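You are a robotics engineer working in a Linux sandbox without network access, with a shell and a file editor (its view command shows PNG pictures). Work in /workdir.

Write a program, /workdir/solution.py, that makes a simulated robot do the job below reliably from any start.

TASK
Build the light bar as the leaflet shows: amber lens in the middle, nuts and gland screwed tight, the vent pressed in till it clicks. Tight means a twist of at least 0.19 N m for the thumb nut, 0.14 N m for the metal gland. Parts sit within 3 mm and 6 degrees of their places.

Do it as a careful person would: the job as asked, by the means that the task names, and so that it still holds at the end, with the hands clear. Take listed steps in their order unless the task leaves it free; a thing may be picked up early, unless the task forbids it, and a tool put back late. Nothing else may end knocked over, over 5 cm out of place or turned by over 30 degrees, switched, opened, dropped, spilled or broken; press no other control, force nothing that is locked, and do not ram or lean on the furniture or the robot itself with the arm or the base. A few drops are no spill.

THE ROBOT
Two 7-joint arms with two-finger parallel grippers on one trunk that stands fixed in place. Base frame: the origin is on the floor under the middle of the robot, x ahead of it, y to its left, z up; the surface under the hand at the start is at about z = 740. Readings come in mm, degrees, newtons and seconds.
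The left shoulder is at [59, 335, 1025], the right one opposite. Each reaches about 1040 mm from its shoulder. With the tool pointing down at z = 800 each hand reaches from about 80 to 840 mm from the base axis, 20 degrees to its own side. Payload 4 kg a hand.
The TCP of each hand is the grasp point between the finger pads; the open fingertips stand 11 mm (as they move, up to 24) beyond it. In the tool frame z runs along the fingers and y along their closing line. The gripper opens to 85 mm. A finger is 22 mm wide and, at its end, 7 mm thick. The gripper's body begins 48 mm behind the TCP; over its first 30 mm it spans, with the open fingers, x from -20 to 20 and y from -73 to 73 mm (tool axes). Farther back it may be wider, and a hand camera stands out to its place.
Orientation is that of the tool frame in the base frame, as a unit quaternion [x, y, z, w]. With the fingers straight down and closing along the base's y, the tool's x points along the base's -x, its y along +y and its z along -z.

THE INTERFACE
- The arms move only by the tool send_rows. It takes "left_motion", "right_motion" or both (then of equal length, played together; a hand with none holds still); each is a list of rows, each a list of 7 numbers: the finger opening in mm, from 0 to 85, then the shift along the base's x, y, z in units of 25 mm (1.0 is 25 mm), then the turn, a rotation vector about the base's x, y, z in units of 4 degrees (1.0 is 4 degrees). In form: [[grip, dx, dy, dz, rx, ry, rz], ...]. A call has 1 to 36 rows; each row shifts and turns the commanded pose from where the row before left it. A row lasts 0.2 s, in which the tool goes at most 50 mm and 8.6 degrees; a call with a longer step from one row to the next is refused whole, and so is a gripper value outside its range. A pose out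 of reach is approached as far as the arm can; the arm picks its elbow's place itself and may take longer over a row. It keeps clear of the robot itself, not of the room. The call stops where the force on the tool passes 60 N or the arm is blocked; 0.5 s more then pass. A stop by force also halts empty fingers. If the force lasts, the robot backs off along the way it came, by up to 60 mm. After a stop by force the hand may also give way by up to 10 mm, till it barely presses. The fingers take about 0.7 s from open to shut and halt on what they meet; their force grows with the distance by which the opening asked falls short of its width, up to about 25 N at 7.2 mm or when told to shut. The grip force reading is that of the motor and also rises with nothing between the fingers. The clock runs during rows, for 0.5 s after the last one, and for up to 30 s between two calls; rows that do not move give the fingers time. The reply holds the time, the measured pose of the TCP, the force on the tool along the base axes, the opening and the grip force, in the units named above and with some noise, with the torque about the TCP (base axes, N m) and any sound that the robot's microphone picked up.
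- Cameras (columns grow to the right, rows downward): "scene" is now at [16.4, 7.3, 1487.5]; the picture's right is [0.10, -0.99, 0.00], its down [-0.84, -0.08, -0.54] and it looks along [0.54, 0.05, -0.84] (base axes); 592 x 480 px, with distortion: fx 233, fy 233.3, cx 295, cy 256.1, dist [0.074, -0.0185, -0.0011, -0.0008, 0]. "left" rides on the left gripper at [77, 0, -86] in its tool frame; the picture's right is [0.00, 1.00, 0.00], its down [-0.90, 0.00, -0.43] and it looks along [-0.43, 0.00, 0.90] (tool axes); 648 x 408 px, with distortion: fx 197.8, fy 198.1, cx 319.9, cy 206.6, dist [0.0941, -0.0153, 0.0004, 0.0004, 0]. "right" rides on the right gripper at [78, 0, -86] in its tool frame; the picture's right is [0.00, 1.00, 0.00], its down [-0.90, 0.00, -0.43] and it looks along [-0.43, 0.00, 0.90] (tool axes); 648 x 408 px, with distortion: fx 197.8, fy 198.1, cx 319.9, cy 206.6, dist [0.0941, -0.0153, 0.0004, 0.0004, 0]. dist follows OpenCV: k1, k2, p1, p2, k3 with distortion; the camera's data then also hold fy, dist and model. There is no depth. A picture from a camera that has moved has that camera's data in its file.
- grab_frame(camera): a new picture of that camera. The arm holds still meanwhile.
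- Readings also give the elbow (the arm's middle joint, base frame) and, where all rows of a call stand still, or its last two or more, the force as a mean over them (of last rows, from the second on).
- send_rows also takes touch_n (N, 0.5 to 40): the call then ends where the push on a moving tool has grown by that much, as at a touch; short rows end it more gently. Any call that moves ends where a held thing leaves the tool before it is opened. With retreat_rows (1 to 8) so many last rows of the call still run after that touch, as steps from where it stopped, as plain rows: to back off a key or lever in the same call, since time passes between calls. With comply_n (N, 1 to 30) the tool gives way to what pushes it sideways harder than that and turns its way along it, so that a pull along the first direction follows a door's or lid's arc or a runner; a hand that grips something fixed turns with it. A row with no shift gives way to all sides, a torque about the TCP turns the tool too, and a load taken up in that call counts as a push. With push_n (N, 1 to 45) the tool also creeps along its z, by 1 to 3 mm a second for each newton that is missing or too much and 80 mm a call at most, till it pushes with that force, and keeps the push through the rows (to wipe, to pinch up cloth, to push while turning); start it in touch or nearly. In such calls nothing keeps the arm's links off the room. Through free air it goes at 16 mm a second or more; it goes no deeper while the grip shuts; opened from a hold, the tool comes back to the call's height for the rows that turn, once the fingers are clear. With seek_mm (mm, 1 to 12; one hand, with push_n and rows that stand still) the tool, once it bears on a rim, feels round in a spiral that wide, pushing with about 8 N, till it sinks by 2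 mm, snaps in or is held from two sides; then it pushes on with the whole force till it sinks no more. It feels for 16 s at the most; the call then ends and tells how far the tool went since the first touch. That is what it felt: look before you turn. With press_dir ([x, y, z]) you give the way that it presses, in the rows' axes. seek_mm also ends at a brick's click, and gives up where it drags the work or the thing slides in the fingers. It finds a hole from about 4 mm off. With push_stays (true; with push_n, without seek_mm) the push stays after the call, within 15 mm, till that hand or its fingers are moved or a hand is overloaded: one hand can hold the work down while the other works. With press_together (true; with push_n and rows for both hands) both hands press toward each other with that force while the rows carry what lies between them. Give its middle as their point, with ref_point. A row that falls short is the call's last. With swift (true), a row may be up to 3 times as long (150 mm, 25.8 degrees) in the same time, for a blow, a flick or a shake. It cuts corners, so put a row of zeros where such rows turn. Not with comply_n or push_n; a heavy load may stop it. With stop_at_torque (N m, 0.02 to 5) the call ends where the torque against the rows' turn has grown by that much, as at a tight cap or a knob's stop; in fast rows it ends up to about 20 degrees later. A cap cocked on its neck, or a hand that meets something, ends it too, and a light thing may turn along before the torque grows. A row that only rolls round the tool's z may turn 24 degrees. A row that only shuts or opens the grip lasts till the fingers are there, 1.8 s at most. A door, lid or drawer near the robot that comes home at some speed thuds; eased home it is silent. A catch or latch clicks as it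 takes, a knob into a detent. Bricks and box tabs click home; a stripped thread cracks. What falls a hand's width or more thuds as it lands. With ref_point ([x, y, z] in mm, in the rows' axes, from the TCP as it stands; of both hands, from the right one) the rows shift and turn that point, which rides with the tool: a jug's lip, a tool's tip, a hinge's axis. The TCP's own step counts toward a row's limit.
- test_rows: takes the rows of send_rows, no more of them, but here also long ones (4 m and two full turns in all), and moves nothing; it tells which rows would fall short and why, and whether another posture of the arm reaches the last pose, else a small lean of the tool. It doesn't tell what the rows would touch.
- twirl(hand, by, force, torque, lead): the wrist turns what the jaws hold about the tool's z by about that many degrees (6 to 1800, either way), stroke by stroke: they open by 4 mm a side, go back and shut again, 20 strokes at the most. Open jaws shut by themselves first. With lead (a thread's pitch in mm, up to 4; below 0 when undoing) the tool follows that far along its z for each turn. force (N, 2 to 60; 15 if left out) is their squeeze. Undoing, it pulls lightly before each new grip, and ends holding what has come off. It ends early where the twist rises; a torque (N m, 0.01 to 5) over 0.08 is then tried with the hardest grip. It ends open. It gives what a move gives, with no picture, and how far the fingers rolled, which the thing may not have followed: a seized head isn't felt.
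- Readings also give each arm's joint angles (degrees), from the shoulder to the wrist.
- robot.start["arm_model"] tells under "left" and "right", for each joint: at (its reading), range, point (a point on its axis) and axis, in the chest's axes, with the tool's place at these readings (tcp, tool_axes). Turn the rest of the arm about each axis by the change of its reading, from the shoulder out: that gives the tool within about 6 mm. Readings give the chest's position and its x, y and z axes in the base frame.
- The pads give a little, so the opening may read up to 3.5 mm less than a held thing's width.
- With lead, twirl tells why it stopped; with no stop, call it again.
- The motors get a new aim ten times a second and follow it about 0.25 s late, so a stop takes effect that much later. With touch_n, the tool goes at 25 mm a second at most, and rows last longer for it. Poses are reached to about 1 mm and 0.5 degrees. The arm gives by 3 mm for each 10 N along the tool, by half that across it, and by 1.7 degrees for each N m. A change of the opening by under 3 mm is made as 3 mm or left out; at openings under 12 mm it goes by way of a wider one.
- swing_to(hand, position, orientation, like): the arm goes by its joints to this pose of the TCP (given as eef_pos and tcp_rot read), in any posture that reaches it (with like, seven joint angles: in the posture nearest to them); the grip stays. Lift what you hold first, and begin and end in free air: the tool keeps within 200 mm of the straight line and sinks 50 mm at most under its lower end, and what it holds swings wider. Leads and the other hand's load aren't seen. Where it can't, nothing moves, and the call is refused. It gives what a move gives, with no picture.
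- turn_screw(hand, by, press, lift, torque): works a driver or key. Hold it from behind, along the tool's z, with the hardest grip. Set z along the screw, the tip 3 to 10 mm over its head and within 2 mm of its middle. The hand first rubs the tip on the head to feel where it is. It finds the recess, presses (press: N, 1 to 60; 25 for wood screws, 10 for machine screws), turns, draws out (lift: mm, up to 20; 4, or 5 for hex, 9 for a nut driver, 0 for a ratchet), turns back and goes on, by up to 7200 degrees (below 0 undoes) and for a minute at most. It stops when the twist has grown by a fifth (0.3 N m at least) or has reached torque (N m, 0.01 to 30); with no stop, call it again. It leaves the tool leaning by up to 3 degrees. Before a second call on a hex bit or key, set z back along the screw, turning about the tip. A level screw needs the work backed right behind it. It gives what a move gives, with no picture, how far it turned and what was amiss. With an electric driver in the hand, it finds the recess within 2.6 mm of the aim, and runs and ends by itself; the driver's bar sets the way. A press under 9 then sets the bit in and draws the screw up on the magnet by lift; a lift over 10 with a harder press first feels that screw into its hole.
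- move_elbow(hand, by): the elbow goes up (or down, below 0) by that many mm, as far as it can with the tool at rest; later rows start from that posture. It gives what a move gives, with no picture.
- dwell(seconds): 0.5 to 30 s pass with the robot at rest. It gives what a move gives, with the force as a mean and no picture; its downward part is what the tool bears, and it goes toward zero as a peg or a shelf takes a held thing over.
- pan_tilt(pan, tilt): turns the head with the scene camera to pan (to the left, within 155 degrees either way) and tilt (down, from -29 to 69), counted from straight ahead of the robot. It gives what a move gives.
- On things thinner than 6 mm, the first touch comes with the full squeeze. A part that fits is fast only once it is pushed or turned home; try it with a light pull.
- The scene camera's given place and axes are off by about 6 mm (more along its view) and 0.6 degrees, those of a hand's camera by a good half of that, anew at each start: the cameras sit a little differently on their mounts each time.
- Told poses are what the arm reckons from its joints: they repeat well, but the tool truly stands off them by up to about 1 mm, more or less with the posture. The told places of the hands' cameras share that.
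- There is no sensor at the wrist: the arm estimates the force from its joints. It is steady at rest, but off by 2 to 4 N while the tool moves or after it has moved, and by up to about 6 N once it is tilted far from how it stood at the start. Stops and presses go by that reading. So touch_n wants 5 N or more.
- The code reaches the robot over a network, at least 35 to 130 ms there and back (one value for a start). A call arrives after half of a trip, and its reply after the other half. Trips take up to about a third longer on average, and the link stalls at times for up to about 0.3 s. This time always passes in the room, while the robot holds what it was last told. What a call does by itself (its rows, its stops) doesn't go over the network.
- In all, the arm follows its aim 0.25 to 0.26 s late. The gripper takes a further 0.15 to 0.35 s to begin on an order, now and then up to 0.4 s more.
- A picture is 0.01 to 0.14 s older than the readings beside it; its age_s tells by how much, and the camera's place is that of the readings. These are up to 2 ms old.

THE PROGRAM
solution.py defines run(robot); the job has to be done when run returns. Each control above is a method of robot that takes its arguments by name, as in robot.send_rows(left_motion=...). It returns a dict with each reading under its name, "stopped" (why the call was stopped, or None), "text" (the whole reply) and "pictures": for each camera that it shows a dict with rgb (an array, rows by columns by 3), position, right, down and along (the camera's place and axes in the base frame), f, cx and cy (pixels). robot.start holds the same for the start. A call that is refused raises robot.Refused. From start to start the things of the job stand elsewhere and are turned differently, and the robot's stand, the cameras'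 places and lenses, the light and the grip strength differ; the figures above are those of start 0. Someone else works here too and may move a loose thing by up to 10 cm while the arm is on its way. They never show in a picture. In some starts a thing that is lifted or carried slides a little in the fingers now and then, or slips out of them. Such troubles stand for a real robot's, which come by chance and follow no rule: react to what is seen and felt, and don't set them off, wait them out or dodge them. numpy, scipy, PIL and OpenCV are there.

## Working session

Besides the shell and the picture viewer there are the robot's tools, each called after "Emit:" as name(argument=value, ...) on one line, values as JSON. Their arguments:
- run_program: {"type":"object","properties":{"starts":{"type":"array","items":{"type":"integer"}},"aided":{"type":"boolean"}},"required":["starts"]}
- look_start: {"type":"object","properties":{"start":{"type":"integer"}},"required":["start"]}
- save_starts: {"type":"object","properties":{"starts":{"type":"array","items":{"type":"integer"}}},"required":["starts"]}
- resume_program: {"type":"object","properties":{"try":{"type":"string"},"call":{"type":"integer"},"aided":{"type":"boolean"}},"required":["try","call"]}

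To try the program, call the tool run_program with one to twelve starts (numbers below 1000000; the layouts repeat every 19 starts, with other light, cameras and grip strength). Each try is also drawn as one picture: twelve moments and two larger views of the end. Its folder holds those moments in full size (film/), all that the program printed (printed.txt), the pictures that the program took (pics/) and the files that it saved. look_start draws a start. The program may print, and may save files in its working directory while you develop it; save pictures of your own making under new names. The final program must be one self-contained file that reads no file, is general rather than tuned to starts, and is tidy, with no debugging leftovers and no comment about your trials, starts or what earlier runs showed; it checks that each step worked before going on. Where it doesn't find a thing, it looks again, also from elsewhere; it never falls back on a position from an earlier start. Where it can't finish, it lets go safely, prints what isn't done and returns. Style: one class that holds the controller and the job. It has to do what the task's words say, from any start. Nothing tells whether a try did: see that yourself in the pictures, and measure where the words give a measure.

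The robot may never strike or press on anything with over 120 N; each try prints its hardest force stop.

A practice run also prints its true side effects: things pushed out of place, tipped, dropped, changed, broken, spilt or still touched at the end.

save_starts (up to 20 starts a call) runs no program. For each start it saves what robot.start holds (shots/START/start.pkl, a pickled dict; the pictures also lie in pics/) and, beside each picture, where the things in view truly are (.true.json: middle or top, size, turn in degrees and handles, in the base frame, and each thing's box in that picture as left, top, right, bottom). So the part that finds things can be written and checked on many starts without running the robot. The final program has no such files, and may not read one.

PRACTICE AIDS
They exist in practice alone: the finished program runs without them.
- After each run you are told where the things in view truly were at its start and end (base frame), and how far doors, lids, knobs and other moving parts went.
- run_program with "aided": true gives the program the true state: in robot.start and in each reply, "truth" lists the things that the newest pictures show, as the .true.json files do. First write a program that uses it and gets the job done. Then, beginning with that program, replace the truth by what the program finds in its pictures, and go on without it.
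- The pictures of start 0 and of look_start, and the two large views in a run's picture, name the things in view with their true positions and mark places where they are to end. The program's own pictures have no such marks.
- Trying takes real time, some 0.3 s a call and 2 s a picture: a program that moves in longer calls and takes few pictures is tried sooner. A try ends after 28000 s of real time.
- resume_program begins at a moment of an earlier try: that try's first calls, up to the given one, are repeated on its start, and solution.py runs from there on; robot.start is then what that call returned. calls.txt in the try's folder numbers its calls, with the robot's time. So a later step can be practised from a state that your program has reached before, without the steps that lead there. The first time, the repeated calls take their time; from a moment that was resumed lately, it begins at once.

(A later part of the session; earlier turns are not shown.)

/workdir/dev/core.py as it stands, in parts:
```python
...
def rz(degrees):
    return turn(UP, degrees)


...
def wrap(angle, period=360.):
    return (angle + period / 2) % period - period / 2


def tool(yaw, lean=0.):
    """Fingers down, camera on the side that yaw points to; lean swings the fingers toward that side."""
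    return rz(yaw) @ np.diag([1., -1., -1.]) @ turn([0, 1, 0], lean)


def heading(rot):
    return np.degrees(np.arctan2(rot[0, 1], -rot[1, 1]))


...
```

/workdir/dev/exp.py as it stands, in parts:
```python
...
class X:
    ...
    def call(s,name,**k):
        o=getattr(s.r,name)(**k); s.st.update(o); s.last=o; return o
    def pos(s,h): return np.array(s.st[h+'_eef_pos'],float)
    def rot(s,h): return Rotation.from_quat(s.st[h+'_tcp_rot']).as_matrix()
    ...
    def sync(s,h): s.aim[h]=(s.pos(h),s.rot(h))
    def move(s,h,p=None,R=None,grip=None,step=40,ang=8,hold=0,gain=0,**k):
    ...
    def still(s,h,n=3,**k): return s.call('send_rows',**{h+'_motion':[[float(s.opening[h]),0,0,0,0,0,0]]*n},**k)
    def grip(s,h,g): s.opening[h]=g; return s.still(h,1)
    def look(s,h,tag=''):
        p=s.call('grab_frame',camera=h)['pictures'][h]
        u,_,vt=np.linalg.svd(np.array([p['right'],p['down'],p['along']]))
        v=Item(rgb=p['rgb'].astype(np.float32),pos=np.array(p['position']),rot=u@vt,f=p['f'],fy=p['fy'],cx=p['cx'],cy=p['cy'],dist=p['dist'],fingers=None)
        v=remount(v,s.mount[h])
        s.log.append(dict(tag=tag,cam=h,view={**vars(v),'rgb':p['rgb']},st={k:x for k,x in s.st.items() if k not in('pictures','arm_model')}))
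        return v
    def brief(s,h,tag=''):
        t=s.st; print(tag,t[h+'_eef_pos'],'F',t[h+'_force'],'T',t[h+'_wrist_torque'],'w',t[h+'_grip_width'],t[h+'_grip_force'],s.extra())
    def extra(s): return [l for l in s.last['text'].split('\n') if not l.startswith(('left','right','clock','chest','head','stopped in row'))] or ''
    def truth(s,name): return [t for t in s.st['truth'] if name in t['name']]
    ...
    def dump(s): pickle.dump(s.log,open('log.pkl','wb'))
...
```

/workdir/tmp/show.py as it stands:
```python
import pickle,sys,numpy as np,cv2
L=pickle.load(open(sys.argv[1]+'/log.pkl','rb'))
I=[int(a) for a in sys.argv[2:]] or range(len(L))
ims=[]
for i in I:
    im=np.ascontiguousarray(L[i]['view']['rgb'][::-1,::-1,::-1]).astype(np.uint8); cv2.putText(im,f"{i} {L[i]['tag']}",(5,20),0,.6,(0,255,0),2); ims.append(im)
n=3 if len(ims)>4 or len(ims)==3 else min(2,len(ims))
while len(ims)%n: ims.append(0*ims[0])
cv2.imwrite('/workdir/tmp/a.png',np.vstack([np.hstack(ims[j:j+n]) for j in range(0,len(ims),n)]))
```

Emit:
resume_program(try="017_start0", call=468, aided=true)

```text
start 0: the program ran to its end; ended at 720 s after 90 calls; force stops 0; side effects: none; picture: runs/018_start0/film.png
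truly, at the start (base frame, mm): finned lamp base middle [542.0, 15.0, 759.0], turned -92.0 degrees; potted driver middle [710.0, 231.0, 751.0], turned 23.0 degrees; led module middle [573.0, 434.0, 744.0], turned -170.0 degrees; reflector cup middle [637.0, 341.0, 752.0], turned -138.0 degrees; flood lens middle [558.0, 344.0, 749.0], turned -5.0 degrees; led module middle [475.0, 490.0, 744.0], turned 105.0 degrees; reflector cup middle [445.0, 236.0, 752.0], turned 176.0 degrees; amber lens middle [398.0, 379.0, 749.0], turned -50.0 degrees; led module middle [360.0, 303.0, 744.0], turned -23.0 degrees; reflector cup middle [636.0, 168.0, 752.0], turned -6.0 degrees; flood lens middle [642.0, 231.0, 749.0], turned 12.0 degrees; lamp gasket middle [411.0, -29.0, 754.0], turned -84.0 degrees; lamp hood middle [686.0, -15.0, 761.0], turned -90.0 degrees; thumb nut middle [618.0, -224.0, 749.0], turned -94.0 degrees; thumb nut middle [717.0, -226.0, 749.0], turned -122.0 degrees; thumb nut middle [317.0, -128.0, 749.0], turned 158.0 degrees
truly, at the end (base frame, mm): finned lamp base middle [540.0, 15.0, 759.0], turned -92.0 degrees; potted driver middle [544.0, 118.0, 775.0], turned 88.0 degrees; led module middle [542.0, 72.0, 768.0], turned -92.0 degrees; flood lens middle [541.0, 72.0, 794.0], turned -98.0 degrees; led module middle [540.0, 25.0, 768.0], turned 88.0 degrees; reflector cup middle [540.0, 25.0, 778.0], turned 83.0 degrees; amber lens middle [540.0, 25.0, 794.0], turned -144.0 degrees; led module middle [538.0, -22.0, 768.0], turned -92.0 degrees; reflector cup middle [538.0, -22.0, 778.0], turned -14.0 degrees; flood lens middle [537.0, -22.0, 794.0], turned 6.0 degrees; lamp gasket middle [541.0, 45.0, 766.0], turned -92.0 degrees; lamp hood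 middle [540.0, 46.0, 789.0], turned -92.0 degrees; thumb nut middle [508.0, -78.0, 782.0], turned 180.0 degrees; thumb nut middle [717.0, -226.0, 749.0], turned -122.0 degrees; thumb nut middle [317.0, -128.0, 749.0], turned 158.0 degrees; thumb nut middle [375.0, -266.0, 749.0], turned 116.0 degrees
'strokes: 2']
5 575 nut [509.0, -78.0, 784.0] 100.0 0 base [([540.0, 15.0, 759.0], -92.0)] w 37.6 [0.9, 1.0, -0.1] T -0.11 [508.1 -78.7 809.1] -146.9 ['fingers rolled: 70.0', 'strokes: 2']
6 586 nut [509.0, -78.0, 784.0] 30.0 0 base [([540.0, 15.0, 759.0], -92.0)] w 37.6 [0.2, -1.0, 0.6] T -0.06 [508.7 -78.2 809. ] -146.6 ['fingers rolled: 70.0', 'strokes: 2']
7 596 nut [509.0, -78.0, 784.0] -40.0 0 base [([540.0, 15.0, 759.0], -92.0)] w 36.0 [0.1, -0.4, -0.2] T 0.06 [507.7 -78.2 809. ] -146.9 ['fingers rolled: 70.0', 'strokes: 2']
8 607 nut [508.0, -78.0, 783.0] -110.0 0 base [([540.0, 15.0, 759.0], -92.0)] w 37.6 [-1.1, -0.3, -1.9] T -0.16 [508.1 -78.4 810.1] -146.6 ['fingers rolled: 70.0', 'strokes: 2']
9 619 nut [508.0, -78.0, 783.0] -180.0 0 base [([540.0, 15.0, 759.0], -92.0)] w 37.6 [-0.2, -0.8, 0.0] T 0.01 [508.4 -78.1 808.6] -146.6 ['fingers rolled: 70.0', 'strokes: 2']
10 630 nut [508.0, -78.0, 783.0] 110.0 0 base [([540.0, 15.0, 759.0], -92.0)] w 36.5 [-0.5, -1.7, -1.8] T 0.03 [507.9 -78.8 809.9] -146.6 ['fingers rolled: 70.0', 'strokes: 2']
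11 641 nut [508.0, -78.0, 783.0] 40.0 0 base [([540.0, 15.0, 759.0], -92.0)] w 37.1 [-0.2, -0.8, -1.8] T 0.05 [508.5 -78.2 809.2] -146.9 ['fingers rolled: 70.0', 'strokes: 2']
12 651 nut [508.0, -78.0, 783.0] -30.0 0 base [([540.0, 15.0, 759.0], -92.0)] w 37.6 [-1.4, -1.7, -0.5] T -0.12 [506.7 -79.5 809.2] -147.0 ['fingers rolled: 70.0', 'strokes: 2']
13 662 nut [508.0, -78.0, 783.0] -100.0 0 base [([540.0, 15.0, 759.0], -92.0)] w 36.5 [0.2, -1.0, -0.5] T 0.03 [508.4 -78.2 808.6] -147.1 ['fingers rolled: 70.0', 'strokes: 2']
14 673 nut [508.0, -78.0, 782.0] -163.0 0 base [([540.0, 15.0, 759.0], -92.0)] w 37.1 [-0.1, -1.5, -1.1] T 0.05 [508.1 -77.5 809.1] -146.5 ['fingers rolled: 70.0', 'strokes: 2']
15 689 nut [508.0, -78.0, 782.0] -169.0 0 base [([540.0, 15.0, 759.0], -92.0)] w 37.1 [-0.6, -0.2, -1.7] T -0.18 [507.7 -77.9 809.9] -93.7 ['fingers rolled: 1.0', 'strokes: 2', 'stopped: the twist at the wrist rose to the torque asked for']
16 704 nut [508.0, -78.0, 782.0] -173.0 0 base [([540.0, 15.0, 759.0], -92.0)] w 37.1 [-1.6, -1.6, -1.2] T 0.06 [507.5 -78.9 809.6] -98.4 ['fingers rolled: 17.0', 'strokes: 2', 'stopped: the twist at the wrist rose to the torque asked for']
17 720 nut [508.0, -78.0, 782.0] 180.0 0 base [([540.0, 15.0, 759.0], -92.0)] w 37.1 [0.2, -1.7, -0.1] T 0.05 [507.2 -78.7 809.1] -105.7 ['fingers rolled: 22.0', 'strokes: 2', 'stopped: the twist at the wrist rose to the torque asked for']
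```

```bash
cd /workdir && head -5 runs/018_start0/printed.txt; tail -12 runs/018_start0/calls.txt; python3 tmp/show.py runs/018_start0 0 17
```

```text
0 522 nut [509.0, -78.0, 785.0] 90.0 0 base [([540.0, 15.0, 759.0], -92.0)] w 37.6 [-1.3, -1.5, -2.0] T 0.06 [508.7 -78.4 808.2] -147.0 ['fingers rolled: 70.0', 'strokes: 2']
1 533 nut [509.0, -78.0, 785.0] 20.0 0 base [([540.0, 15.0, 759.0], -92.0)] w 36.0 [-0.8, -0.8, -1.8] T -0.14 [508.6 -78.5 810.3] -146.5 ['fingers rolled: 70.0', 'strokes: 2']
2 544 nut [509.0, -78.0, 785.0] -50.0 0 base [([540.0, 15.0, 759.0], -92.0)] w 37.6 [-0.8, 0.0, -0.5] T 0.0 [508.8 -78.4 808.7] -147.0 ['fingers rolled: 70.0', 'strokes: 2']
3 554 nut [509.0, -78.0, 784.0] -120.0 0 base [([540.0, 15.0, 759.0], -92.0)] w 37.6 [0.3, -1.2, 0.0] T -0.14 [508.6 -78.3 809.9] -147.1 ['fingers rolled: 70.0', 'strokes: 2']
4 564 nut [509.0, -78.0, 784.0] 169.0 0 base [([540.0, 15.0, 759.0], -92.0)] w 36.0 [1.1, -0.2, -1.2] T -0.12 [508.2 -78.9 809.3] -146.8 ['fingers rolled: 70.0', 'strokes: 2']
547 689.0 s twirl
548 689.1 s grab_frame
549 690.0 s send_rows
550 690.8 s send_rows
551 691.6 s send_rows
552 704.3 s twirl
553 704.3 s grab_frame
554 705.3 s send_rows
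555 706.2 s send_rows
556 707.0 s send_rows
557 720.1 s twirl
558 720.2 s grab_frame
```

View /workdir/tmp/a.png

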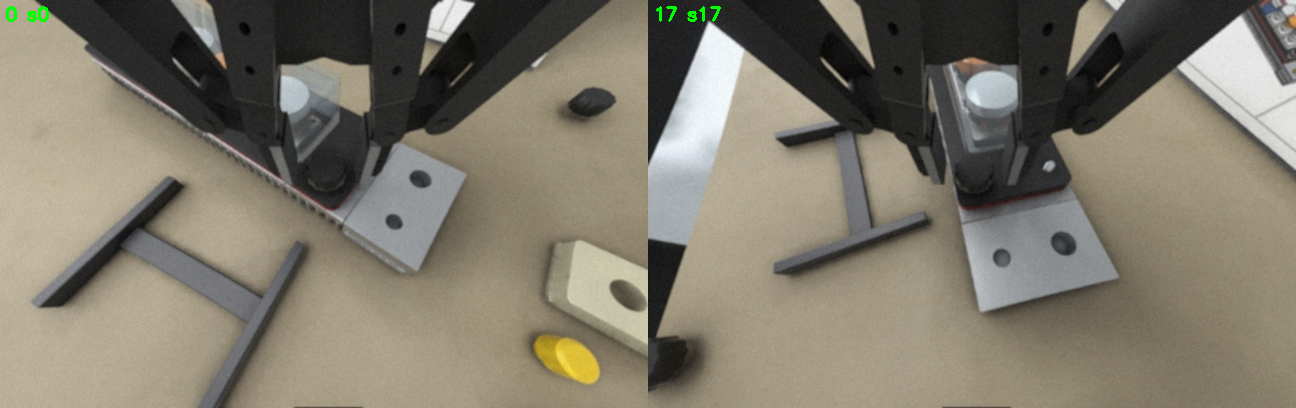

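```bash
cd /workdir && grep -n twirl runs/018_start0/calls.txt | tail -6 && cat > dev/e10.py <<'EOF'
def run(robot):
    b=X(robot); h='right'; by=-91.6
    try:
        def roll(yaw,dz=0,grip=None,**k):
            p0,R0=b.aim[h]; dy=wrap(yaw-heading(R0)); n=int(np.ceil(abs(dy)/k.pop('ang',20)))
            rows=[[float(b.opening[h]),0,0,dz/n/25,0,0,dy/n/4]]*n+[[float(b.opening[h]),0,0,0,0,0,0]]*k.pop('hold',0)
            b.aim[h]=(p0+[0,0,dz],rz(dy)@R0)
            o=b.call('send_rows',**{h+'_motion':rows},**k)
            if o['stopped']: print('STOP',o['stopped']); b.sync(h)
        for k in range(3):
            b.grip(h,33); roll(by+15); b.move(h,[508.3,-78,808.3],tool(by+15),gain=1); b.still(h,3); print('open',b.st[h+'_wrist_torque']); b.grip(h,0); b.still(h,3); b.brief(h,'shut')
            for i in range(1,19):
                roll(by+15-4*i,hold=3)
                ex=b.extra(); T=b.st[h+'_wrist_torque']
                if k>0 or i%4==0:
                    b.look(h,'s%d'%i); t=min(b.truth('nut'),key=lambda t:abs(t['centre'][0]-510)); B=b.truth('base')
                    print(k,i,'nut',t['centre'],t['yaw'],'base',[(x['centre'],x['yaw']) for x in B],'w',b.st[h+'_grip_width'],b.st[h+'_force'],'T',T[2],round(heading(b.rot(h)),1),ex)
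                else: print(k,i,T[2],ex)
        print(t)
    finally: b.dump()
EOF
cat dev/core.py dev/exp.py dev/e10.py > solution.py
```

```text
532:532 651.2 s twirl
537:537 661.8 s twirl
542:542 672.7 s twirl
547:547 689.0 s twirl
552:552 704.3 s twirl
557:557 720.1 s twirl
```

Emit:
resume_program(try="018_start0", call=538, aided=true)

```text
start 0: the program ran to its end; ended at 760 s after 112 calls; force stops 0; side effects: lb nut0 is still touched; picture: runs/019_start0/film.png
truly, at the start (base frame, mm): finned lamp base middle [542.0, 15.0, 759.0], turned -92.0 degrees; potted driver middle [710.0, 231.0, 751.0], turned 23.0 degrees; led module middle [573.0, 434.0, 744.0], turned -170.0 degrees; reflector cup middle [637.0, 341.0, 752.0], turned -138.0 degrees; flood lens middle [558.0, 344.0, 749.0], turned -5.0 degrees; led module middle [475.0, 490.0, 744.0], turned 105.0 degrees; reflector cup middle [445.0, 236.0, 752.0], turned 176.0 degrees; amber lens middle [398.0, 379.0, 749.0], turned -50.0 degrees; led module middle [360.0, 303.0, 744.0], turned -23.0 degrees; reflector cup middle [636.0, 168.0, 752.0], turned -6.0 degrees; flood lens middle [642.0, 231.0, 749.0], turned 12.0 degrees; lamp gasket middle [411.0, -29.0, 754.0], turned -84.0 degrees; lamp hood middle [686.0, -15.0, 761.0], turned -90.0 degrees; thumb nut middle [618.0, -224.0, 749.0], turned -94.0 degrees; thumb nut middle [717.0, -226.0, 749.0], turned -122.0 degrees; thumb nut middle [317.0, -128.0, 749.0], turned 158.0 degrees
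truly, at the end (base frame, mm): finned lamp base middle [539.0, 15.0, 759.0], turned -93.0 degrees; potted driver middle [544.0, 119.0, 775.0], turned 87.0 degrees; led module middle [541.0, 72.0, 768.0], turned -93.0 degrees; flood lens middle [541.0, 72.0, 794.0], turned -99.0 degrees; led module middle [539.0, 25.0, 768.0], turned 87.0 degrees; amber lens middle [539.0, 25.0, 794.0], turned -145.0 degrees; led module middle [537.0, -22.0, 768.0], turned -93.0 degrees; reflector cup middle [537.0, -22.0, 778.0], turned -15.0 degrees; flood lens middle [536.0, -21.0, 794.0], turned 6.0 degrees; lamp gasket middle [540.0, 46.0, 766.0], turned -93.0 degrees; lamp hood middle [540.0, 46.0, 789.0], turned -93.0 degrees; thumb nut middle [507.0, -77.0, 782.0], turned 165.0 degrees; thumb nut middle [717.0, -226.0, 749.0], turned -122.0 degrees; thumb nut middle [317.0, -128.0, 749.0], turned 158.0 degrees; thumb nut middle [375.0, -266.0, 749.0], turned 116.0 degrees; metal gland middle [449.0, -248.0, 752.0], turned 57.0 degrees
7.0, 782.0] 173.0 base [([539.0, 15.0, 759.0], -93.0)] w 24.3 [-2.5, 0.9, -0.5] T 0.39 -144.5 
1 18 nut [506.0, -77.0, 782.0] 172.0 base [([539.0, 15.0, 759.0], -93.0)] w 24.3 [-3.2, -0.7, -1.4] T 0.19 -148.5 
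open [0.17, -0.28, 0.04]
shut [506.2, -78.6, 807.5] F [-2.4, -2.4, 0.3] T [0.33, -0.08, 0.03] w 24.8 25.2 
2 1 nut [506.0, -77.0, 782.0] 171.0 base [([539.0, 15.0, 759.0], -93.0)] w 24.3 [-3.9, -2.6, 0.3] T 0.23 -80.5 
2 2 nut [506.0, -77.0, 782.0] 171.0 base [([539.0, 15.0, 759.0], -93.0)] w 24.0 [-3.1, -1.7, 2.0] T 0.13 -84.4 
2 3 nut [506.0, -77.0, 782.0] 170.0 base [([539.0, 15.0, 759.0], -93.0)] w 24.3 [-2.2, -1.3, 1.2] T 0.23 -88.2 
2 4 nut [506.0, -77.0, 782.0] 170.0 base [([539.0, 15.0, 759.0], -93.0)] w 24.8 [-2.5, -1.2, 1.1] T 0.07 -91.9 
2 5 nut [506.0, -77.0, 782.0] 169.0 base [([539.0, 15.0, 759.0], -93.0)] w 24.8 [-3.7, -1.3, 1.7] T 0.32 -96.1 
2 6 nut [506.0, -77.0, 782.0] 169.0 base [([539.0, 15.0, 759.0], -93.0)] w 24.8 [-2.3, -2.7, -0.8] T 0.22 -100.1 
2 7 nut [507.0, -77.0, 782.0] 168.0 base [([539.0, 15.0, 759.0], -93.0)] w 24.8 [-4.2, -1.2, -1.5] T 0.26 -104.3 
2 8 nut [507.0, -77.0, 782.0] 168.0 base [([539.0, 15.0, 759.0], -93.0)] w 24.8 [-3.3, -1.4, -0.9] T 0.06 -108.3 
2 9 nut [507.0, -77.0, 782.0] 168.0 base [([539.0, 15.0, 759.0], -93.0)] w 24.3 [-3.1, -1.0, -2.1] T -0.05 -112.4 
2 10 nut [507.0, -77.0, 782.0] 168.0 base [([539.0, 15.0, 759.0], -93.0)] w 24.0 [-4.5, -0.3, -0.6] T 0.05 -116.2 
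2 11 nut [507.0, -77.0, 782.0] 167.0 base [([539.0, 15.0, 759.0], -93.0)] w 24.3 [-3.6, 0.5, -0.7] T 0.17 -120.3 
2 12 nut [507.0, -77.0, 782.0] 167.0 base [([539.0, 15.0, 759.0], -93.0)] w 24.8 [-4.7, 0.2, 0.2] T 0.14 -124.1 
2 13 nut [507.0, -77.0, 782.0] 166.0 base [([539.0, 15.0, 759.0], -93.0)] w 24.8 [-2.1, -1.2, -0.7] T 0.19 -128.0 
2 14 nut [507.0, -77.0, 782.0] 166.0 base [([539.0, 15.0, 759.0], -93.0)] w 24.8 [-2.3, -1.4, -0.5] T 0.14 -132.4 
2 15 nut [507.0, -77.0, 782.0] 166.0 base [([539.0, 15.0, 759.0], -93.0)] w 24.8 [-3.7, 0.7, -0.8] T 0.23 -136.3 
2 16 nut [507.0, -77.0, 782.0] 165.0 base [([539.0, 15.0, 759.0], -93.0)] w 24.8 [-2.0, 1.6, -1.3] T 0.12 -140.4 
2 17 nut [507.0, -77.0, 782.0] 165.0 base [([539.0, 15.0, 759.0], -93.0)] w 24.3 [-3.2, 0.1, -1.2] T 0.07 -144.5 
2 18 nut [507.0, -77.0, 782.0] 165.0 base [([539.0, 15.0, 759.0], -93.0)] w 24.3 [-2.8, 1.3, -0.5] T 0.16 -148.3 
{'name': 'thumb nut', 'centre': [507.0, -77.0, 782.0], 'size': [25.0, 25.0, 19.0], 'yaw': 165.0, 'tilt': 0, 'foot_top_z': [773.0, 792.0]}
```

```bash
cd /workdir && cat runs/019_start0/printed.txt
```

```text
open [0.59, -0.07, -0.04]
shut [507.7, -77.7, 807.3] F [0.9, -2.4, -0.9] T [0.56, -0.1, -0.03] w 24.8 24.8 
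0 1 -0.01 
0 2 -0.05 
0 3 0.1 
0 4 nut [508.0, -78.0, 782.0] -116.0 base [([540.0, 15.0, 759.0], -92.0)] w 24.8 [-0.2, -0.4, -1.5] T 0.12 -92.3 
0 5 -0.03 
0 6 -0.01 
0 7 -0.11 
0 8 nut [508.0, -78.0, 782.0] -132.0 base [([540.0, 15.0, 759.0], -92.0)] w 24.8 [2.4, -1.0, -1.0] T 0.06 -108.6 
0 9 0.08 
0 10 0.02 
0 11 -0.08 
0 12 nut [508.0, -78.0, 782.0] -148.0 base [([539.0, 15.0, 759.0], -92.0)] w 24.8 [-1.5, 0.1, -2.0] T 0.01 -124.6 
0 13 -0.14 
0 14 -0.08 
0 15 0.03 
0 16 nut [506.0, -78.0, 782.0] -161.0 base [([539.0, 15.0, 759.0], -93.0)] w 24.8 [-0.2, -0.2, -3.5] T 0.15 -140.4 
0 17 0.27 
0 18 0.18 
open [0.27, -0.38, -0.11]
shut [505.7, -78.1, 808.8] F [-3.7, -2.3, 3.2] T [0.08, 0.23, -0.08] w 24.8 24.7 
1 1 nut [506.0, -78.0, 782.0] -167.0 base [([538.0, 15.0, 759.0], -93.0)] w 24.8 [-5.0, -2.1, -1.6] T 0.08 -80.7 
1 2 nut [506.0, -78.0, 782.0] -168.0 base [([539.0, 15.0, 759.0], -93.0)] w 24.8 [-4.0, -1.3, 1.8] T 0.15 -84.5 
1 3 nut [506.0, -78.0, 782.0] -168.0 base [([539.0, 15.0, 759.0], -93.0)] w 24.3 [-6.2, -4.0, 0.1] T 0.09 -88.9 
1 4 nut [506.0, -78.0, 782.0] -168.0 base [([539.0, 15.0, 759.0], -93.0)] w 24.0 [-4.1, -2.3, -0.7] T -0.07 -92.9 
1 5 nut [506.0, -78.0, 782.0] -171.0 base [([539.0, 15.0, 759.0], -93.0)] w 24.0 [-4.4, -3.3, 2.6] T 0.15 -96.6 
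1 6 nut [506.0, -77.0, 782.0] -174.0 base [([539.0, 15.0, 759.0], -93.0)] w 24.3 [-5.9, -3.5, 1.7] T 0.25 -100.6 
1 7 nut [506.0, -77.0, 782.0] -176.0 base [([539.0, 15.0, 759.0], -93.0)] w 24.3 [-6.5, -3.4, 2.2] T 0.29 -104.8 
1 8 nut [506.0, -77.0, 782.0] -180.0 base [([539.0, 15.0, 759.0], -93.0)] w 24.3 [-4.3, -3.8, 0.0] T 0.36 -108.6 
1 9 nut [506.0, -77.0, 782.0] 177.0 base [([539.0, 15.0, 759.0], -93.0)] w 24.3 [-4.8, -3.2, 2.9] T 0.49 -112.6 
1 10 nut [506.0, -77.0, 782.0] 176.0 base [([539.0, 15.0, 759.0], -93.0)] w 24.8 [-5.2, -3.0, 0.7] T 0.37 -116.7 
1 11 nut [506.0, -77.0, 782.0] 175.0 base [([539.0, 15.0, 759.0], -93.0)] w 24.8 [-4.2, -0.9, 0.0] T 0.25 -120.4 
1 12 nut [506.0, -77.0, 782.0] 174.0 base [([539.0, 15.0, 759.0], -93.0)] w 24.8 [-4.4, -0.3, -0.4] T 0.22 -124.7 
1 13 nut [506.0, -77.0, 782.0] 174.0 base [([539.0, 15.0, 759.0], -93.0)] w 24.8 [-4.8, -0.7, 0.4] T 0.22 -128.6 
1 14 nut [506.0, -77.0, 782.0] 173.0 base [([539.0, 15.0, 759.0], -93.0)] w 24.8 [-4.1, -1.1, -0.7] T 0.26 -132.6 
1 15 nut [506.0, -77.0, 782.0] 173.0 base [([539.0, 15.0, 759.0], -93.0)] w 24.3 [-3.2, 0.4, -0.2] T 0.09 -136.9 
1 16 nut [506.0, -77.0, 782.0] 173.0 base [([539.0, 15.0, 759.0], -93.0)] w 24.3 [-4.7, -0.2, 1.2] T 0.15 -140.6 
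1 17 nut [506.0, -77.0, 782.0] 173.0 base [([539.0, 15.0, 759.0], -93.0)] w 24.3 [-2.5, 0.9, -0.5] T 0.39 -144.5 
1 18 nut [506.0, -77.0, 782.0] 172.0 base [([539.0, 15.0, 759.0], -93.0)] w 24.3 [-3.2, -0.7, -1.4] T 0.19 -148.5 
open [0.17, -0.28, 0.04]
shut [506.2, -78.6, 807.5] F [-2.4, -2.4, 0.3] T [0.33, -0.08, 0.03] w 24.8 25.2 
2 1 nut [506.0, -77.0, 782.0] 171.0 base [([539.0, 15.0, 759.0], -93.0)] w 24.3 [-3.9, -2.6, 0.3] T 0.23 -80.5 
2 2 nut [506.0, -77.0, 782.0] 171.0 base [([539.0, 15.0, 759.0], -93.0)] w 24.0 [-3.1, -1.7, 2.0] T 0.13 -84.4 
2 3 nut [506.0, -77.0, 782.0] 170.0 base [([539.0, 15.0, 759.0], -93.0)] w 24.3 [-2.2, -1.3, 1.2] T 0.23 -88.2 
2 4 nut [506.0, -77.0, 782.0] 170.0 base [([539.0, 15.0, 759.0], -93.0)] w 24.8 [-2.5, -1.2, 1.1] T 0.07 -91.9 
2 5 nut [506.0, -77.0, 782.0] 169.0 base [([539.0, 15.0, 759.0], -93.0)] w 24.8 [-3.7, -1.3, 1.7] T 0.32 -96.1 
2 6 nut [506.0, -77.0, 782.0] 169.0 base [([539.0, 15.0, 759.0], -93.0)] w 24.8 [-2.3, -2.7, -0.8] T 0.22 -100.1 
2 7 nut [507.0, -77.0, 782.0] 168.0 base [([539.0, 15.0, 759.0], -93.0)] w 24.8 [-4.2, -1.2, -1.5] T 0.26 -104.3 
2 8 nut [507.0, -77.0, 782.0] 168.0 base [([539.0, 15.0, 759.0], -93.0)] w 24.8 [-3.3, -1.4, -0.9] T 0.06 -108.3 
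2 9 nut [507.0, -77.0, 782.0] 168.0 base [([539.0, 15.0, 759.0], -93.0)] w 24.3 [-3.1, -1.0, -2.1] T -0.05 -112.4 
2 10 nut [507.0, -77.0, 782.0] 168.0 base [([539.0, 15.0, 759.0], -93.0)] w 24.0 [-4.5, -0.3, -0.6] T 0.05 -116.2 
2 11 nut [507.0, -77.0, 782.0] 167.0 base [([539.0, 15.0, 759.0], -93.0)] w 24.3 [-3.6, 0.5, -0.7] T 0.17 -120.3 
2 12 nut [507.0, -77.0, 782.0] 167.0 base [([539.0, 15.0, 759.0], -93.0)] w 24.8 [-4.7, 0.2, 0.2] T 0.14 -124.1 
2 13 nut [507.0, -77.0, 782.0] 166.0 base [([539.0, 15.0, 759.0], -93.0)] w 24.8 [-2.1, -1.2, -0.7] T 0.19 -128.0 
2 14 nut [507.0, -77.0, 782.0] 166.0 base [([539.0, 15.0, 759.0], -93.0)] w 24.8 [-2.3, -1.4, -0.5] T 0.14 -132.4 
2 15 nut [507.0, -77.0, 782.0] 166.0 base [([539.0, 15.0, 759.0], -93.0)] w 24.8 [-3.7, 0.7, -0.8] T 0.23 -136.3 
2 16 nut [507.0, -77.0, 782.0] 165.0 base [([539.0, 15.0, 759.0], -93.0)] w 24.8 [-2.0, 1.6, -1.3] T 0.12 -140.4 
2 17 nut [507.0, -77.0, 782.0] 165.0 base [([539.0, 15.0, 759.0], -93.0)] w 24.3 [-3.2, 0.1, -1.2] T 0.07 -144.5 
2 18 nut [507.0, -77.0, 782.0] 165.0 base [([539.0, 15.0, 759.0], -93.0)] w 24.3 [-2.8, 1.3, -0.5] T 0.16 -148.3 
{'name': 'thumb nut', 'centre': [507.0, -77.0, 782.0], 'size': [25.0, 25.0, 19.0], 'yaw': 165.0, 'tilt': 0, 'foot_top_z': [773.0, 792.0]}
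```

```bash
cd /workdir && cat > dev/e11.py <<'EOF'
def run(robot):
    b=X(robot); h='right'; by=-91.6
    try:
        def roll(yaw,dz=0,grip=None,**k):
            p0,R0=b.aim[h]; dy=wrap(yaw-heading(R0)); n=int(np.ceil(abs(dy)/k.pop('ang',20)))
            rows=[[float(b.opening[h]),0,0,dz/n/25,0,0,dy/n/4]]*n+[[float(b.opening[h]),0,0,0,0,0,0]]*k.pop('hold',0)
            b.aim[h]=(p0+[0,0,dz],rz(dy)@R0)
            o=b.call('send_rows',**{h+'_motion':rows},**k)
            if o['stopped']: print('STOP',o['stopped']); b.sync(h)
        def tq(n=12):
            T=[]
            for i in range(n): b.still(h,1); T.append(b.st[h+'_wrist_torque'][2])
            return np.round([np.mean(T),np.std(T)],3).tolist()
        print(tq()); b.still(h,10); print(b.last['text']); print([k for k in b.last])
        b.call('dwell',seconds=3); print(b.last['text'])
        T=[]
        for i in range(6): b.call('dwell',seconds=3); T.append(b.st[h+'_wrist_torque'][2])
        print(T)
        c=np.array([508.3,-78,808.3])
        for q in (.2,.2,.3,.3,.4,.4,.6,.6,1.,1.):
            b.grip(h,35); roll(by+15); b.move(h,c,tool(by+15),gain=1)
            o=b.call('twirl',hand=h,by=70,force=15,torque=q,lead=1.); ex=b.extra(); b.sync(h); b.opening[h]=b.st[h+'_grip_width']
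            b.look(h,'s'); t=min(b.truth('nut'),key=lambda t:abs(t['centre'][0]-510)); B=b.truth('base')
            print(q,round(b.st['clock']),'nut',t['centre'],t['yaw'],t['tilt'],'base',[(x['centre'],x['yaw']) for x in B],'w',b.st[h+'_grip_width'],b.pos(h),round(heading(b.rot(h)),1),ex)
            c[:2]=t['centre'][:2]
    finally: b.dump()
EOF
cat dev/core.py dev/exp.py dev/e11.py > solution.py
```

```text
(no output)
```

Emit:
resume_program(try="018_start0", call=538, aided=true)

```text
start 0: the program ran to its end; ended at 836 s after 70 calls; force stops 0; side effects: none; picture: runs/020_start0/film.png
truly, at the start (base frame, mm): finned lamp base middle [542.0, 15.0, 759.0], turned -92.0 degrees; potted driver middle [710.0, 231.0, 751.0], turned 23.0 degrees; led module middle [573.0, 434.0, 744.0], turned -170.0 degrees; reflector cup middle [637.0, 341.0, 752.0], turned -138.0 degrees; flood lens middle [558.0, 344.0, 749.0], turned -5.0 degrees; led module middle [475.0, 490.0, 744.0], turned 105.0 degrees; reflector cup middle [445.0, 236.0, 752.0], turned 176.0 degrees; amber lens middle [398.0, 379.0, 749.0], turned -50.0 degrees; led module middle [360.0, 303.0, 744.0], turned -23.0 degrees; reflector cup middle [636.0, 168.0, 752.0], turned -6.0 degrees; flood lens middle [642.0, 231.0, 749.0], turned 12.0 degrees; lamp gasket middle [411.0, -29.0, 754.0], turned -84.0 degrees; lamp hood middle [686.0, -15.0, 761.0], turned -90.0 degrees; thumb nut middle [618.0, -224.0, 749.0], turned -94.0 degrees; thumb nut middle [717.0, -226.0, 749.0], turned -122.0 degrees; thumb nut middle [317.0, -128.0, 749.0], turned 158.0 degrees
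truly, at the end (base frame, mm): finned lamp base middle [539.0, 15.0, 759.0], turned -92.0 degrees; potted driver middle [544.0, 118.0, 775.0], turned 87.0 degrees; led module middle [541.0, 72.0, 768.0], turned -92.0 degrees; reflector cup middle [541.0, 72.0, 778.0], turned 130.0 degrees; flood lens middle [541.0, 72.0, 794.0], turned -98.0 degrees; led module middle [540.0, 25.0, 768.0], turned 88.0 degrees; amber lens middle [540.0, 25.0, 794.0], turned -144.0 degrees; led module middle [538.0, -22.0, 768.0], turned -92.0 degrees; reflector cup middle [537.0, -22.0, 778.0], turned -14.0 degrees; flood lens middle [537.0, -22.0, 794.0], turned 6.0 degrees; lamp gasket middle [541.0, 45.0, 766.0], turned -92.0 degrees; lamp hood middle [540.0, 46.0, 789.0], turned -92.0 degrees; thumb nut middle [508.0, -78.0, 782.0], turned 166.0 degrees; thumb nut middle [717.0, -226.0, 749.0], turned -122.0 degrees; thumb nut middle [317.0, -128.0, 749.0], turned 158.0 degrees; thumb nut middle [375.0, -266.0, 749.0], turned 116.0 degrees
left_joint angles: [-24.3, 16.9, 13.0, 96.1, -4.0, 67.8, 128.3]
left_elbow: [171.0, 385.9, 1426.9]
right_eef_pos: [508.1, -78.3, 808.6]
right_tcp_rot: [-0.283, 0.959, -0.001, -0.001]
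right_force: [0.2, -0.9, -0.3]
right_mean force: [0.37, -0.84, -0.31]
right_wrist_torque: [0.1, -0.32, 0.04]
right_grip_width: 36.5
right_grip_force: 0.1
right_joint angles: [34.4, 42.8, 8.5, 90.8, -7.8, 47.1, -169.9]
right_elbow: [298.9, -173.2, 1333.0]
chest position: [0.1, -0.1, 1024.8]
chest axes: [[1.0, 0.0, 0.0], [0.0, 1.0, 0.0], [0.0, 0.0, 1.0]]
head pan, tilt: [5.7, 57.4]
[0.05, 0.06, 0.07, 0.06, 0.05, 0.05]
0.2 716 nut [508.0, -78.0, 782.0] -169.0 0 base [([540.0, 15.0, 759.0], -92.0)] w 36.8 [507.4 -78.5 808.1] -104.2 ['fingers rolled: 47.0', 'strokes: 2', 'stopped: the twist at the wrist rose to the torque asked for']
0.2 730 nut [508.0, -78.0, 782.0] -171.0 0 base [([540.0, 15.0, 759.0], -92.0)] w 37.6 [507.3 -78.  808.2] -78.0 ['fingers rolled: 1.0', 'strokes: 2', 'stopped: the twist at the wrist rose to the torque asked for']
0.3 746 nut [508.0, -78.0, 782.0] 176.0 0 base [([540.0, 15.0, 759.0], -92.0)] w 37.1 [507.4 -78.3 808.2] -81.7 ['fingers rolled: 27.0', 'strokes: 2', 'stopped: the twist at the wrist rose to the torque asked for']
0.3 761 nut [508.0, -78.0, 782.0] 175.0 0 base [([540.0, 15.0, 759.0], -92.0)] w 36.5 [507.5 -78.1 807.7] -83.3 ['fingers rolled: 1.0', 'strokes: 2', 'stopped: the twist at the wrist rose to the torque asked for']
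0.4 775 nut [508.0, -78.0, 782.0] 173.0 0 base [([540.0, 15.0, 759.0], -92.0)] w 37.1 [507.4 -78.4 807.8] -85.1 ['fingers rolled: 1.0', 'strokes: 2', 'stopped: the twist at the wrist rose to the torque asked for']
0.4 790 nut [508.0, -78.0, 782.0] 172.0 0 base [([540.0, 15.0, 759.0], -92.0)] w 36.5 [507.3 -78.  807.7] -85.7 ['fingers rolled: 2.0', 'strokes: 2', 'stopped: the twist at the wrist rose to the torque asked for']
0.6 801 nut [508.0, -78.0, 782.0] 170.0 0 base [([540.0, 15.0, 759.0], -92.0)] w 37.1 [507.6 -78.5 807.9] -146.6 ['fingers rolled: 70.0', 'strokes: 2']
0.6 813 nut [508.0, -78.0, 782.0] 168.0 0 base [([540.0, 15.0, 759.0], -92.0)] w 37.1 [507.7 -78.4 808. ] -146.5 ['fingers rolled: 70.0', 'strokes: 2']
1.0 824 nut [508.0, -78.0, 782.0] 167.0 0 base [([539.0, 15.0, 759.0], -92.0)] w 37.1 [507.8 -78.4 808.5] -146.5 ['fingers rolled: 70.0', 'strokes: 2']
1.0 836 nut [508.0, -78.0, 782.0] 166.0 0 base [([539.0, 15.0, 759.0], -92.0)] w 37.1 [507.3 -78.4 808.7] -146.8 ['fingers rolled: 70.0', 'strokes: 2']
```

```bash
cd /workdir && cat runs/020_start0/printed.txt
```

```text
[0.042, 0.007]
clock: 673.7
left_eef_pos: [400.3, 560.0, 996.4]
left_tcp_rot: [0.708, -0.706, -0.001, 0.003]
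left_force: [-0.3, 1.5, 0.0]
left_mean force: [-0.17, 1.55, 0.01]
left_wrist_torque: [-0.21, -0.04, 0.09]
left_grip_width: 85.1
left_grip_force: 0.0
left_joint angles: [-24.3, 16.9, 13.0, 96.1, -4.0, 67.8, 128.3]
left_elbow: [171.0, 385.9, 1426.9]
right_eef_pos: [508.1, -78.3, 808.6]
right_tcp_rot: [-0.283, 0.959, -0.001, -0.001]
right_force: [0.3, -0.8, -0.2]
right_mean force: [0.36, -0.84, -0.3]
right_wrist_torque: [0.08, -0.3, 0.05]
right_grip_width: 36.5
right_grip_force: 0.1
right_joint angles: [34.4, 42.8, 8.5, 90.8, -7.8, 47.1, -169.9]
right_elbow: [298.9, -173.2, 1333.0]
right joints allow a turn about the tool's z of: [40.0, -360.0]
chest position: [0.1, -0.1, 1024.8]
chest axes: [[1.0, 0.0, 0.0], [0.0, 1.0, 0.0], [0.0, 0.0, 1.0]]
head pan, tilt: [5.7, 57.4]
['stopped', 'text', 'clock', 'left_eef_pos', 'left_tcp_rot', 'left_force', 'left_mean force', 'left_wrist_torque', 'left_grip_width', 'left_grip_force', 'left_joint angles', 'left_elbow', 'right_eef_pos', 'right_tcp_rot', 'right_force', 'right_mean force', 'right_wrist_torque', 'right_grip_width', 'right_grip_force', 'right_joint angles', 'right_elbow', "right joints allow a turn about the tool's z of", 'chest position', 'chest axes', 'head pan, tilt', 'truth', 'pictures']
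clock: 677.3
left_eef_pos: [400.3, 560.0, 996.4]
left_tcp_rot: [0.708, -0.706, -0.001, 0.003]
left_force: [0.0, 1.6, -0.1]
left_mean force: [-0.19, 1.54, -0.01]
left_wrist_torque: [-0.23, 0.0, 0.09]
left_grip_width: 85.1
left_grip_force: 0.1
left_joint angles: [-24.3, 16.9, 13.0, 96.1, -4.0, 67.8, 128.3]
left_elbow: [171.0, 385.9, 1426.9]
right_eef_pos: [508.1, -78.3, 808.6]
right_tcp_rot: [-0.283, 0.959, -0.001, -0.001]
right_force: [0.2, -0.9, -0.3]
right_mean force: [0.37, -0.84, -0.31]
right_wrist_torque: [0.1, -0.32, 0.04]
right_grip_width: 36.5
right_grip_force: 0.1
right_joint angles: [34.4, 42.8, 8.5, 90.8, -7.8, 47.1, -169.9]
right_elbow: [298.9, -173.2, 1333.0]
chest position: [0.1, -0.1, 1024.8]
chest axes: [[1.0, 0.0, 0.0], [0.0, 1.0, 0.0], [0.0, 0.0, 1.0]]
head pan, tilt: [5.7, 57.4]
[0.05, 0.06, 0.07, 0.06, 0.05, 0.05]
0.2 716 nut [508.0, -78.0, 782.0] -169.0 0 base [([540.0, 15.0, 759.0], -92.0)] w 36.8 [507.4 -78.5 808.1] -104.2 ['fingers rolled: 47.0', 'strokes: 2', 'stopped: the twist at the wrist rose to the torque asked for']
0.2 730 nut [508.0, -78.0, 782.0] -171.0 0 base [([540.0, 15.0, 759.0], -92.0)] w 37.6 [507.3 -78.  808.2] -78.0 ['fingers rolled: 1.0', 'strokes: 2', 'stopped: the twist at the wrist rose to the torque asked for']
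0.3 746 nut [508.0, -78.0, 782.0] 176.0 0 base [([540.0, 15.0, 759.0], -92.0)] w 37.1 [507.4 -78.3 808.2] -81.7 ['fingers rolled: 27.0', 'strokes: 2', 'stopped: the twist at the wrist rose to the torque asked for']
0.3 761 nut [508.0, -78.0, 782.0] 175.0 0 base [([540.0, 15.0, 759.0], -92.0)] w 36.5 [507.5 -78.1 807.7] -83.3 ['fingers rolled: 1.0', 'strokes: 2', 'stopped: the twist at the wrist rose to the torque asked for']
0.4 775 nut [508.0, -78.0, 782.0] 173.0 0 base [([540.0, 15.0, 759.0], -92.0)] w 37.1 [507.4 -78.4 807.8] -85.1 ['fingers rolled: 1.0', 'strokes: 2', 'stopped: the twist at the wrist rose to the torque asked for']
0.4 790 nut [508.0, -78.0, 782.0] 172.0 0 base [([540.0, 15.0, 759.0], -92.0)] w 36.5 [507.3 -78.  807.7] -85.7 ['fingers rolled: 2.0', 'strokes: 2', 'stopped: the twist at the wrist rose to the torque asked for']
0.6 801 nut [508.0, -78.0, 782.0] 170.0 0 base [([540.0, 15.0, 759.0], -92.0)] w 37.1 [507.6 -78.5 807.9] -146.6 ['fingers rolled: 70.0', 'strokes: 2']
0.6 813 nut [508.0, -78.0, 782.0] 168.0 0 base [([540.0, 15.0, 759.0], -92.0)] w 37.1 [507.7 -78.4 808. ] -146.5 ['fingers rolled: 70.0', 'strokes: 2']
1.0 824 nut [508.0, -78.0, 782.0] 167.0 0 base [([539.0, 15.0, 759.0], -92.0)] w 37.1 [507.8 -78.4 808.5] -146.5 ['fingers rolled: 70.0', 'strokes: 2']
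1.0 836 nut [508.0, -78.0, 782.0] 166.0 0 base [([539.0, 15.0, 759.0], -92.0)] w 37.1 [507.3 -78.4 808.7] -146.8 ['fingers rolled: 70.0', 'strokes: 2']
```

```bash
cd /workdir && cat > dev/e12.py <<'EOF'
def run(robot):
    b=X(robot); h='right'; by=-91.6
    try:
        def roll(yaw,dz=0,grip=None,**k):
            p0,R0=b.aim[h]; dy=wrap(yaw-heading(R0)); n=int(np.ceil(abs(dy)/k.pop('ang',20)))
            rows=[[float(b.opening[h]),0,0,dz/n/25,0,0,dy/n/4]]*n+[[float(b.opening[h]),0,0,0,0,0,0]]*k.pop('hold',0)
            b.aim[h]=(p0+[0,0,dz],rz(dy)@R0)
            o=b.call('send_rows',**{h+'_motion':rows},**k)
            if o['stopped']: print('STOP',o['stopped']); b.sync(h)
        c=np.array([508.3,-78,808.3])
        for k in range(12):
            b.grip(h,35); roll(by+5); b.move(h,c,tool(by+5),gain=1); b.still(h,2); T0=b.st[h+'_wrist_torque'][2]
            b.grip(h,0); b.still(h,2); T1=b.st[h+'_wrist_torque'][2]; roll(by-7,ang=6,hold=2); T2=b.st[h+'_wrist_torque'][2]; b.still(h,5); T3=b.st[h+'_wrist_torque'][2]; y=heading(b.rot(h))
            b.grip(h,35); b.still(h,2); T4=b.st[h+'_wrist_torque'][2]
            b.look(h,'s'); t=min(b.truth('nut'),key=lambda t:abs(t['centre'][0]-510)); B=b.truth('base')
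            print(k,'nut',t['centre'],t['yaw'],[(x['centre'],x['yaw']) for x in B],'T',T0,T1,T2,T3,T4,'twist',round(T3-T4,2),round(heading(b.rot(h))-y,2))
            c[:2]=t['centre'][:2]
        b.move(h,c+[0,0,70],grip=50); 
        for p in ([449,-248],[524,-289]):
            b.move(h,[p[0],p[1]+77,830],tool(-90),hold=1); b.look(h,'top')
            for t in b.st['truth']:
                if 'gland' in t['name'] or 'vent' in t['name'] or 'block' in t['name'] or 'hold' in t['name']: print(t)
        print([t['name'] for t in b.st['truth']])
    finally: b.dump()
EOF
cat dev/core.py dev/exp.py dev/e12.py > solution.py
```

```text
(no output)
```

Emit:
resume_program(try="018_start0", call=538, aided=true)

```text
start 0: the program ran to its end; ended at 792 s after 137 calls; force stops 0; side effects: none; picture: runs/021_start0/film.png
truly, at the start (base frame, mm): finned lamp base middle [542.0, 15.0, 759.0], turned -92.0 degrees; potted driver middle [710.0, 231.0, 751.0], turned 23.0 degrees; led module middle [573.0, 434.0, 744.0], turned -170.0 degrees; reflector cup middle [637.0, 341.0, 752.0], turned -138.0 degrees; flood lens middle [558.0, 344.0, 749.0], turned -5.0 degrees; led module middle [475.0, 490.0, 744.0], turned 105.0 degrees; reflector cup middle [445.0, 236.0, 752.0], turned 176.0 degrees; amber lens middle [398.0, 379.0, 749.0], turned -50.0 degrees; led module middle [360.0, 303.0, 744.0], turned -23.0 degrees; reflector cup middle [636.0, 168.0, 752.0], turned -6.0 degrees; flood lens middle [642.0, 231.0, 749.0], turned 12.0 degrees; lamp gasket middle [411.0, -29.0, 754.0], turned -84.0 degrees; lamp hood middle [686.0, -15.0, 761.0], turned -90.0 degrees; thumb nut middle [618.0, -224.0, 749.0], turned -94.0 degrees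; thumb nut middle [717.0, -226.0, 749.0], turned -122.0 degrees; thumb nut middle [317.0, -128.0, 749.0], turned 158.0 degrees
truly, at the end (base frame, mm): finned lamp base middle [540.0, 15.0, 759.0], turned -92.0 degrees; potted driver middle [544.0, 119.0, 775.0], turned 88.0 degrees; led module middle [542.0, 72.0, 768.0], turned -92.0 degrees; flood lens middle [541.0, 72.0, 794.0], turned -98.0 degrees; led module middle [540.0, 25.0, 768.0], turned 88.0 degrees; amber lens middle [540.0, 25.0, 794.0], turned -144.0 degrees; led module middle [538.0, -22.0, 768.0], turned -92.0 degrees; flood lens middle [537.0, -22.0, 794.0], turned 6.0 degrees; lamp gasket middle [541.0, 45.0, 766.0], turned -92.0 degrees; lamp hood middle [541.0, 46.0, 789.0], turned -92.0 degrees; thumb nut middle [508.0, -78.0, 782.0], turned -175.0 degrees; thumb nut middle [717.0, -226.0, 749.0], turned -122.0 degrees; thumb nut middle [317.0, -128.0, 749.0], turned 158.0 degrees; thumb nut middle [375.0, -266.0, 749.0], turned 116.0 degrees; metal gland middle [449.0, -248.0, 752.0], turned 57.0 degrees; breather vent middle [498.0, -239.0, 750.0], turned -18.0 degrees
0 nut [508.0, -78.0, 782.0] -112.0 [([540.0, 15.0, 759.0], -92.0)] T 0.11 0.09 -0.27 -0.29 -0.27 twist -0.02 0.0
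1 nut [508.0, -78.0, 782.0] -125.0 [([540.0, 15.0, 759.0], -92.0)] T -0.19 -0.24 0.09 0.08 0.11 twist -0.03 0.0
2 nut [508.0, -78.0, 782.0] -136.0 [([540.0, 15.0, 759.0], -92.0)] T -0.15 -0.13 0.0 -0.01 -0.01 twist 0.0 0.0
3 nut [508.0, -78.0, 782.0] -148.0 [([540.0, 15.0, 759.0], -92.0)] T -0.06 0.0 -0.06 -0.04 0.02 twist -0.06 0.0
4 nut [508.0, -78.0, 782.0] -160.0 [([540.0, 15.0, 759.0], -92.0)] T -0.08 -0.03 0.13 -0.07 -0.11 twist 0.04 0.0
5 nut [508.0, -78.0, 782.0] -172.0 [([540.0, 15.0, 759.0], -92.0)] T -0.01 0.02 0.1 -0.01 -0.03 twist 0.02 -0.48
6 nut [508.0, -78.0, 782.0] -173.0 [([540.0, 15.0, 759.0], -92.0)] T -0.11 -0.05 0.0 0.04 -0.04 twist 0.08 0.0
7 nut [508.0, -78.0, 782.0] -173.0 [([540.0, 15.0, 759.0], -92.0)] T 0.03 -0.05 0.28 0.18 0.04 twist 0.14 -0.0
8 nut [508.0, -78.0, 782.0] -173.0 [([540.0, 15.0, 759.0], -92.0)] T -0.01 0.17 -0.03 -0.08 -0.15 twist 0.07 0.0
9 nut [508.0, -78.0, 782.0] -174.0 [([540.0, 15.0, 759.0], -92.0)] T -0.08 -0.06 -0.01 0.07 -0.07 twist 0.14 -0.0
10 nut [508.0, -78.0, 782.0] -174.0 [([540.0, 15.0, 759.0], -92.0)] T -0.15 -0.08 -0.02 -0.08 -0.12 twist 0.04 0.0
11 nut [508.0, -78.0, 782.0] -175.0 [([540.0, 15.0, 759.0], -92.0)] T -0.13 -0.19 0.15 -0.03 0.03 twist -0.06 0.0
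{'name': 'metal gland', 'centre': [449.0, -248.0, 752.0], 'size': [24.0, 24.0, 32.0], 'yaw': 57.0, 'tilt': 89, 'foot_top_z': [739.0, 764.0]}
{'name': 'breather vent', 'centre': [498.0, -239.0, 750.0], 'size': [18.0, 18.0, 20.0], 'yaw': -18.0, 'tilt': 0, 'foot_top_z': [740.0, 760.0]}
{'name': 'metal gland', 'centre': [449.0, -248.0, 752.0], 'size': [24.0, 24.0, 32.0], 'yaw': 57.0, 'tilt': 89, 'foot_top_z': [739.0, 764.0]}
{'name': 'breather vent', 'centre': [498.0, -239.0, 750.0], 'size': [18.0, 18.0, 20.0], 'yaw': -18.0, 'tilt': 0, 'foot_top_z': [740.0, 760.0]}
['finned lamp base', 'potted driver', 'led module', 'flood lens', 'led module', 'amber lens', 'led module', 'flood lens', 'lamp gasket', 'lamp hood', 'thumb nut', 'thumb nut', 'thumb nut', 'thumb nut', 'metal gland', 'breather vent']
```

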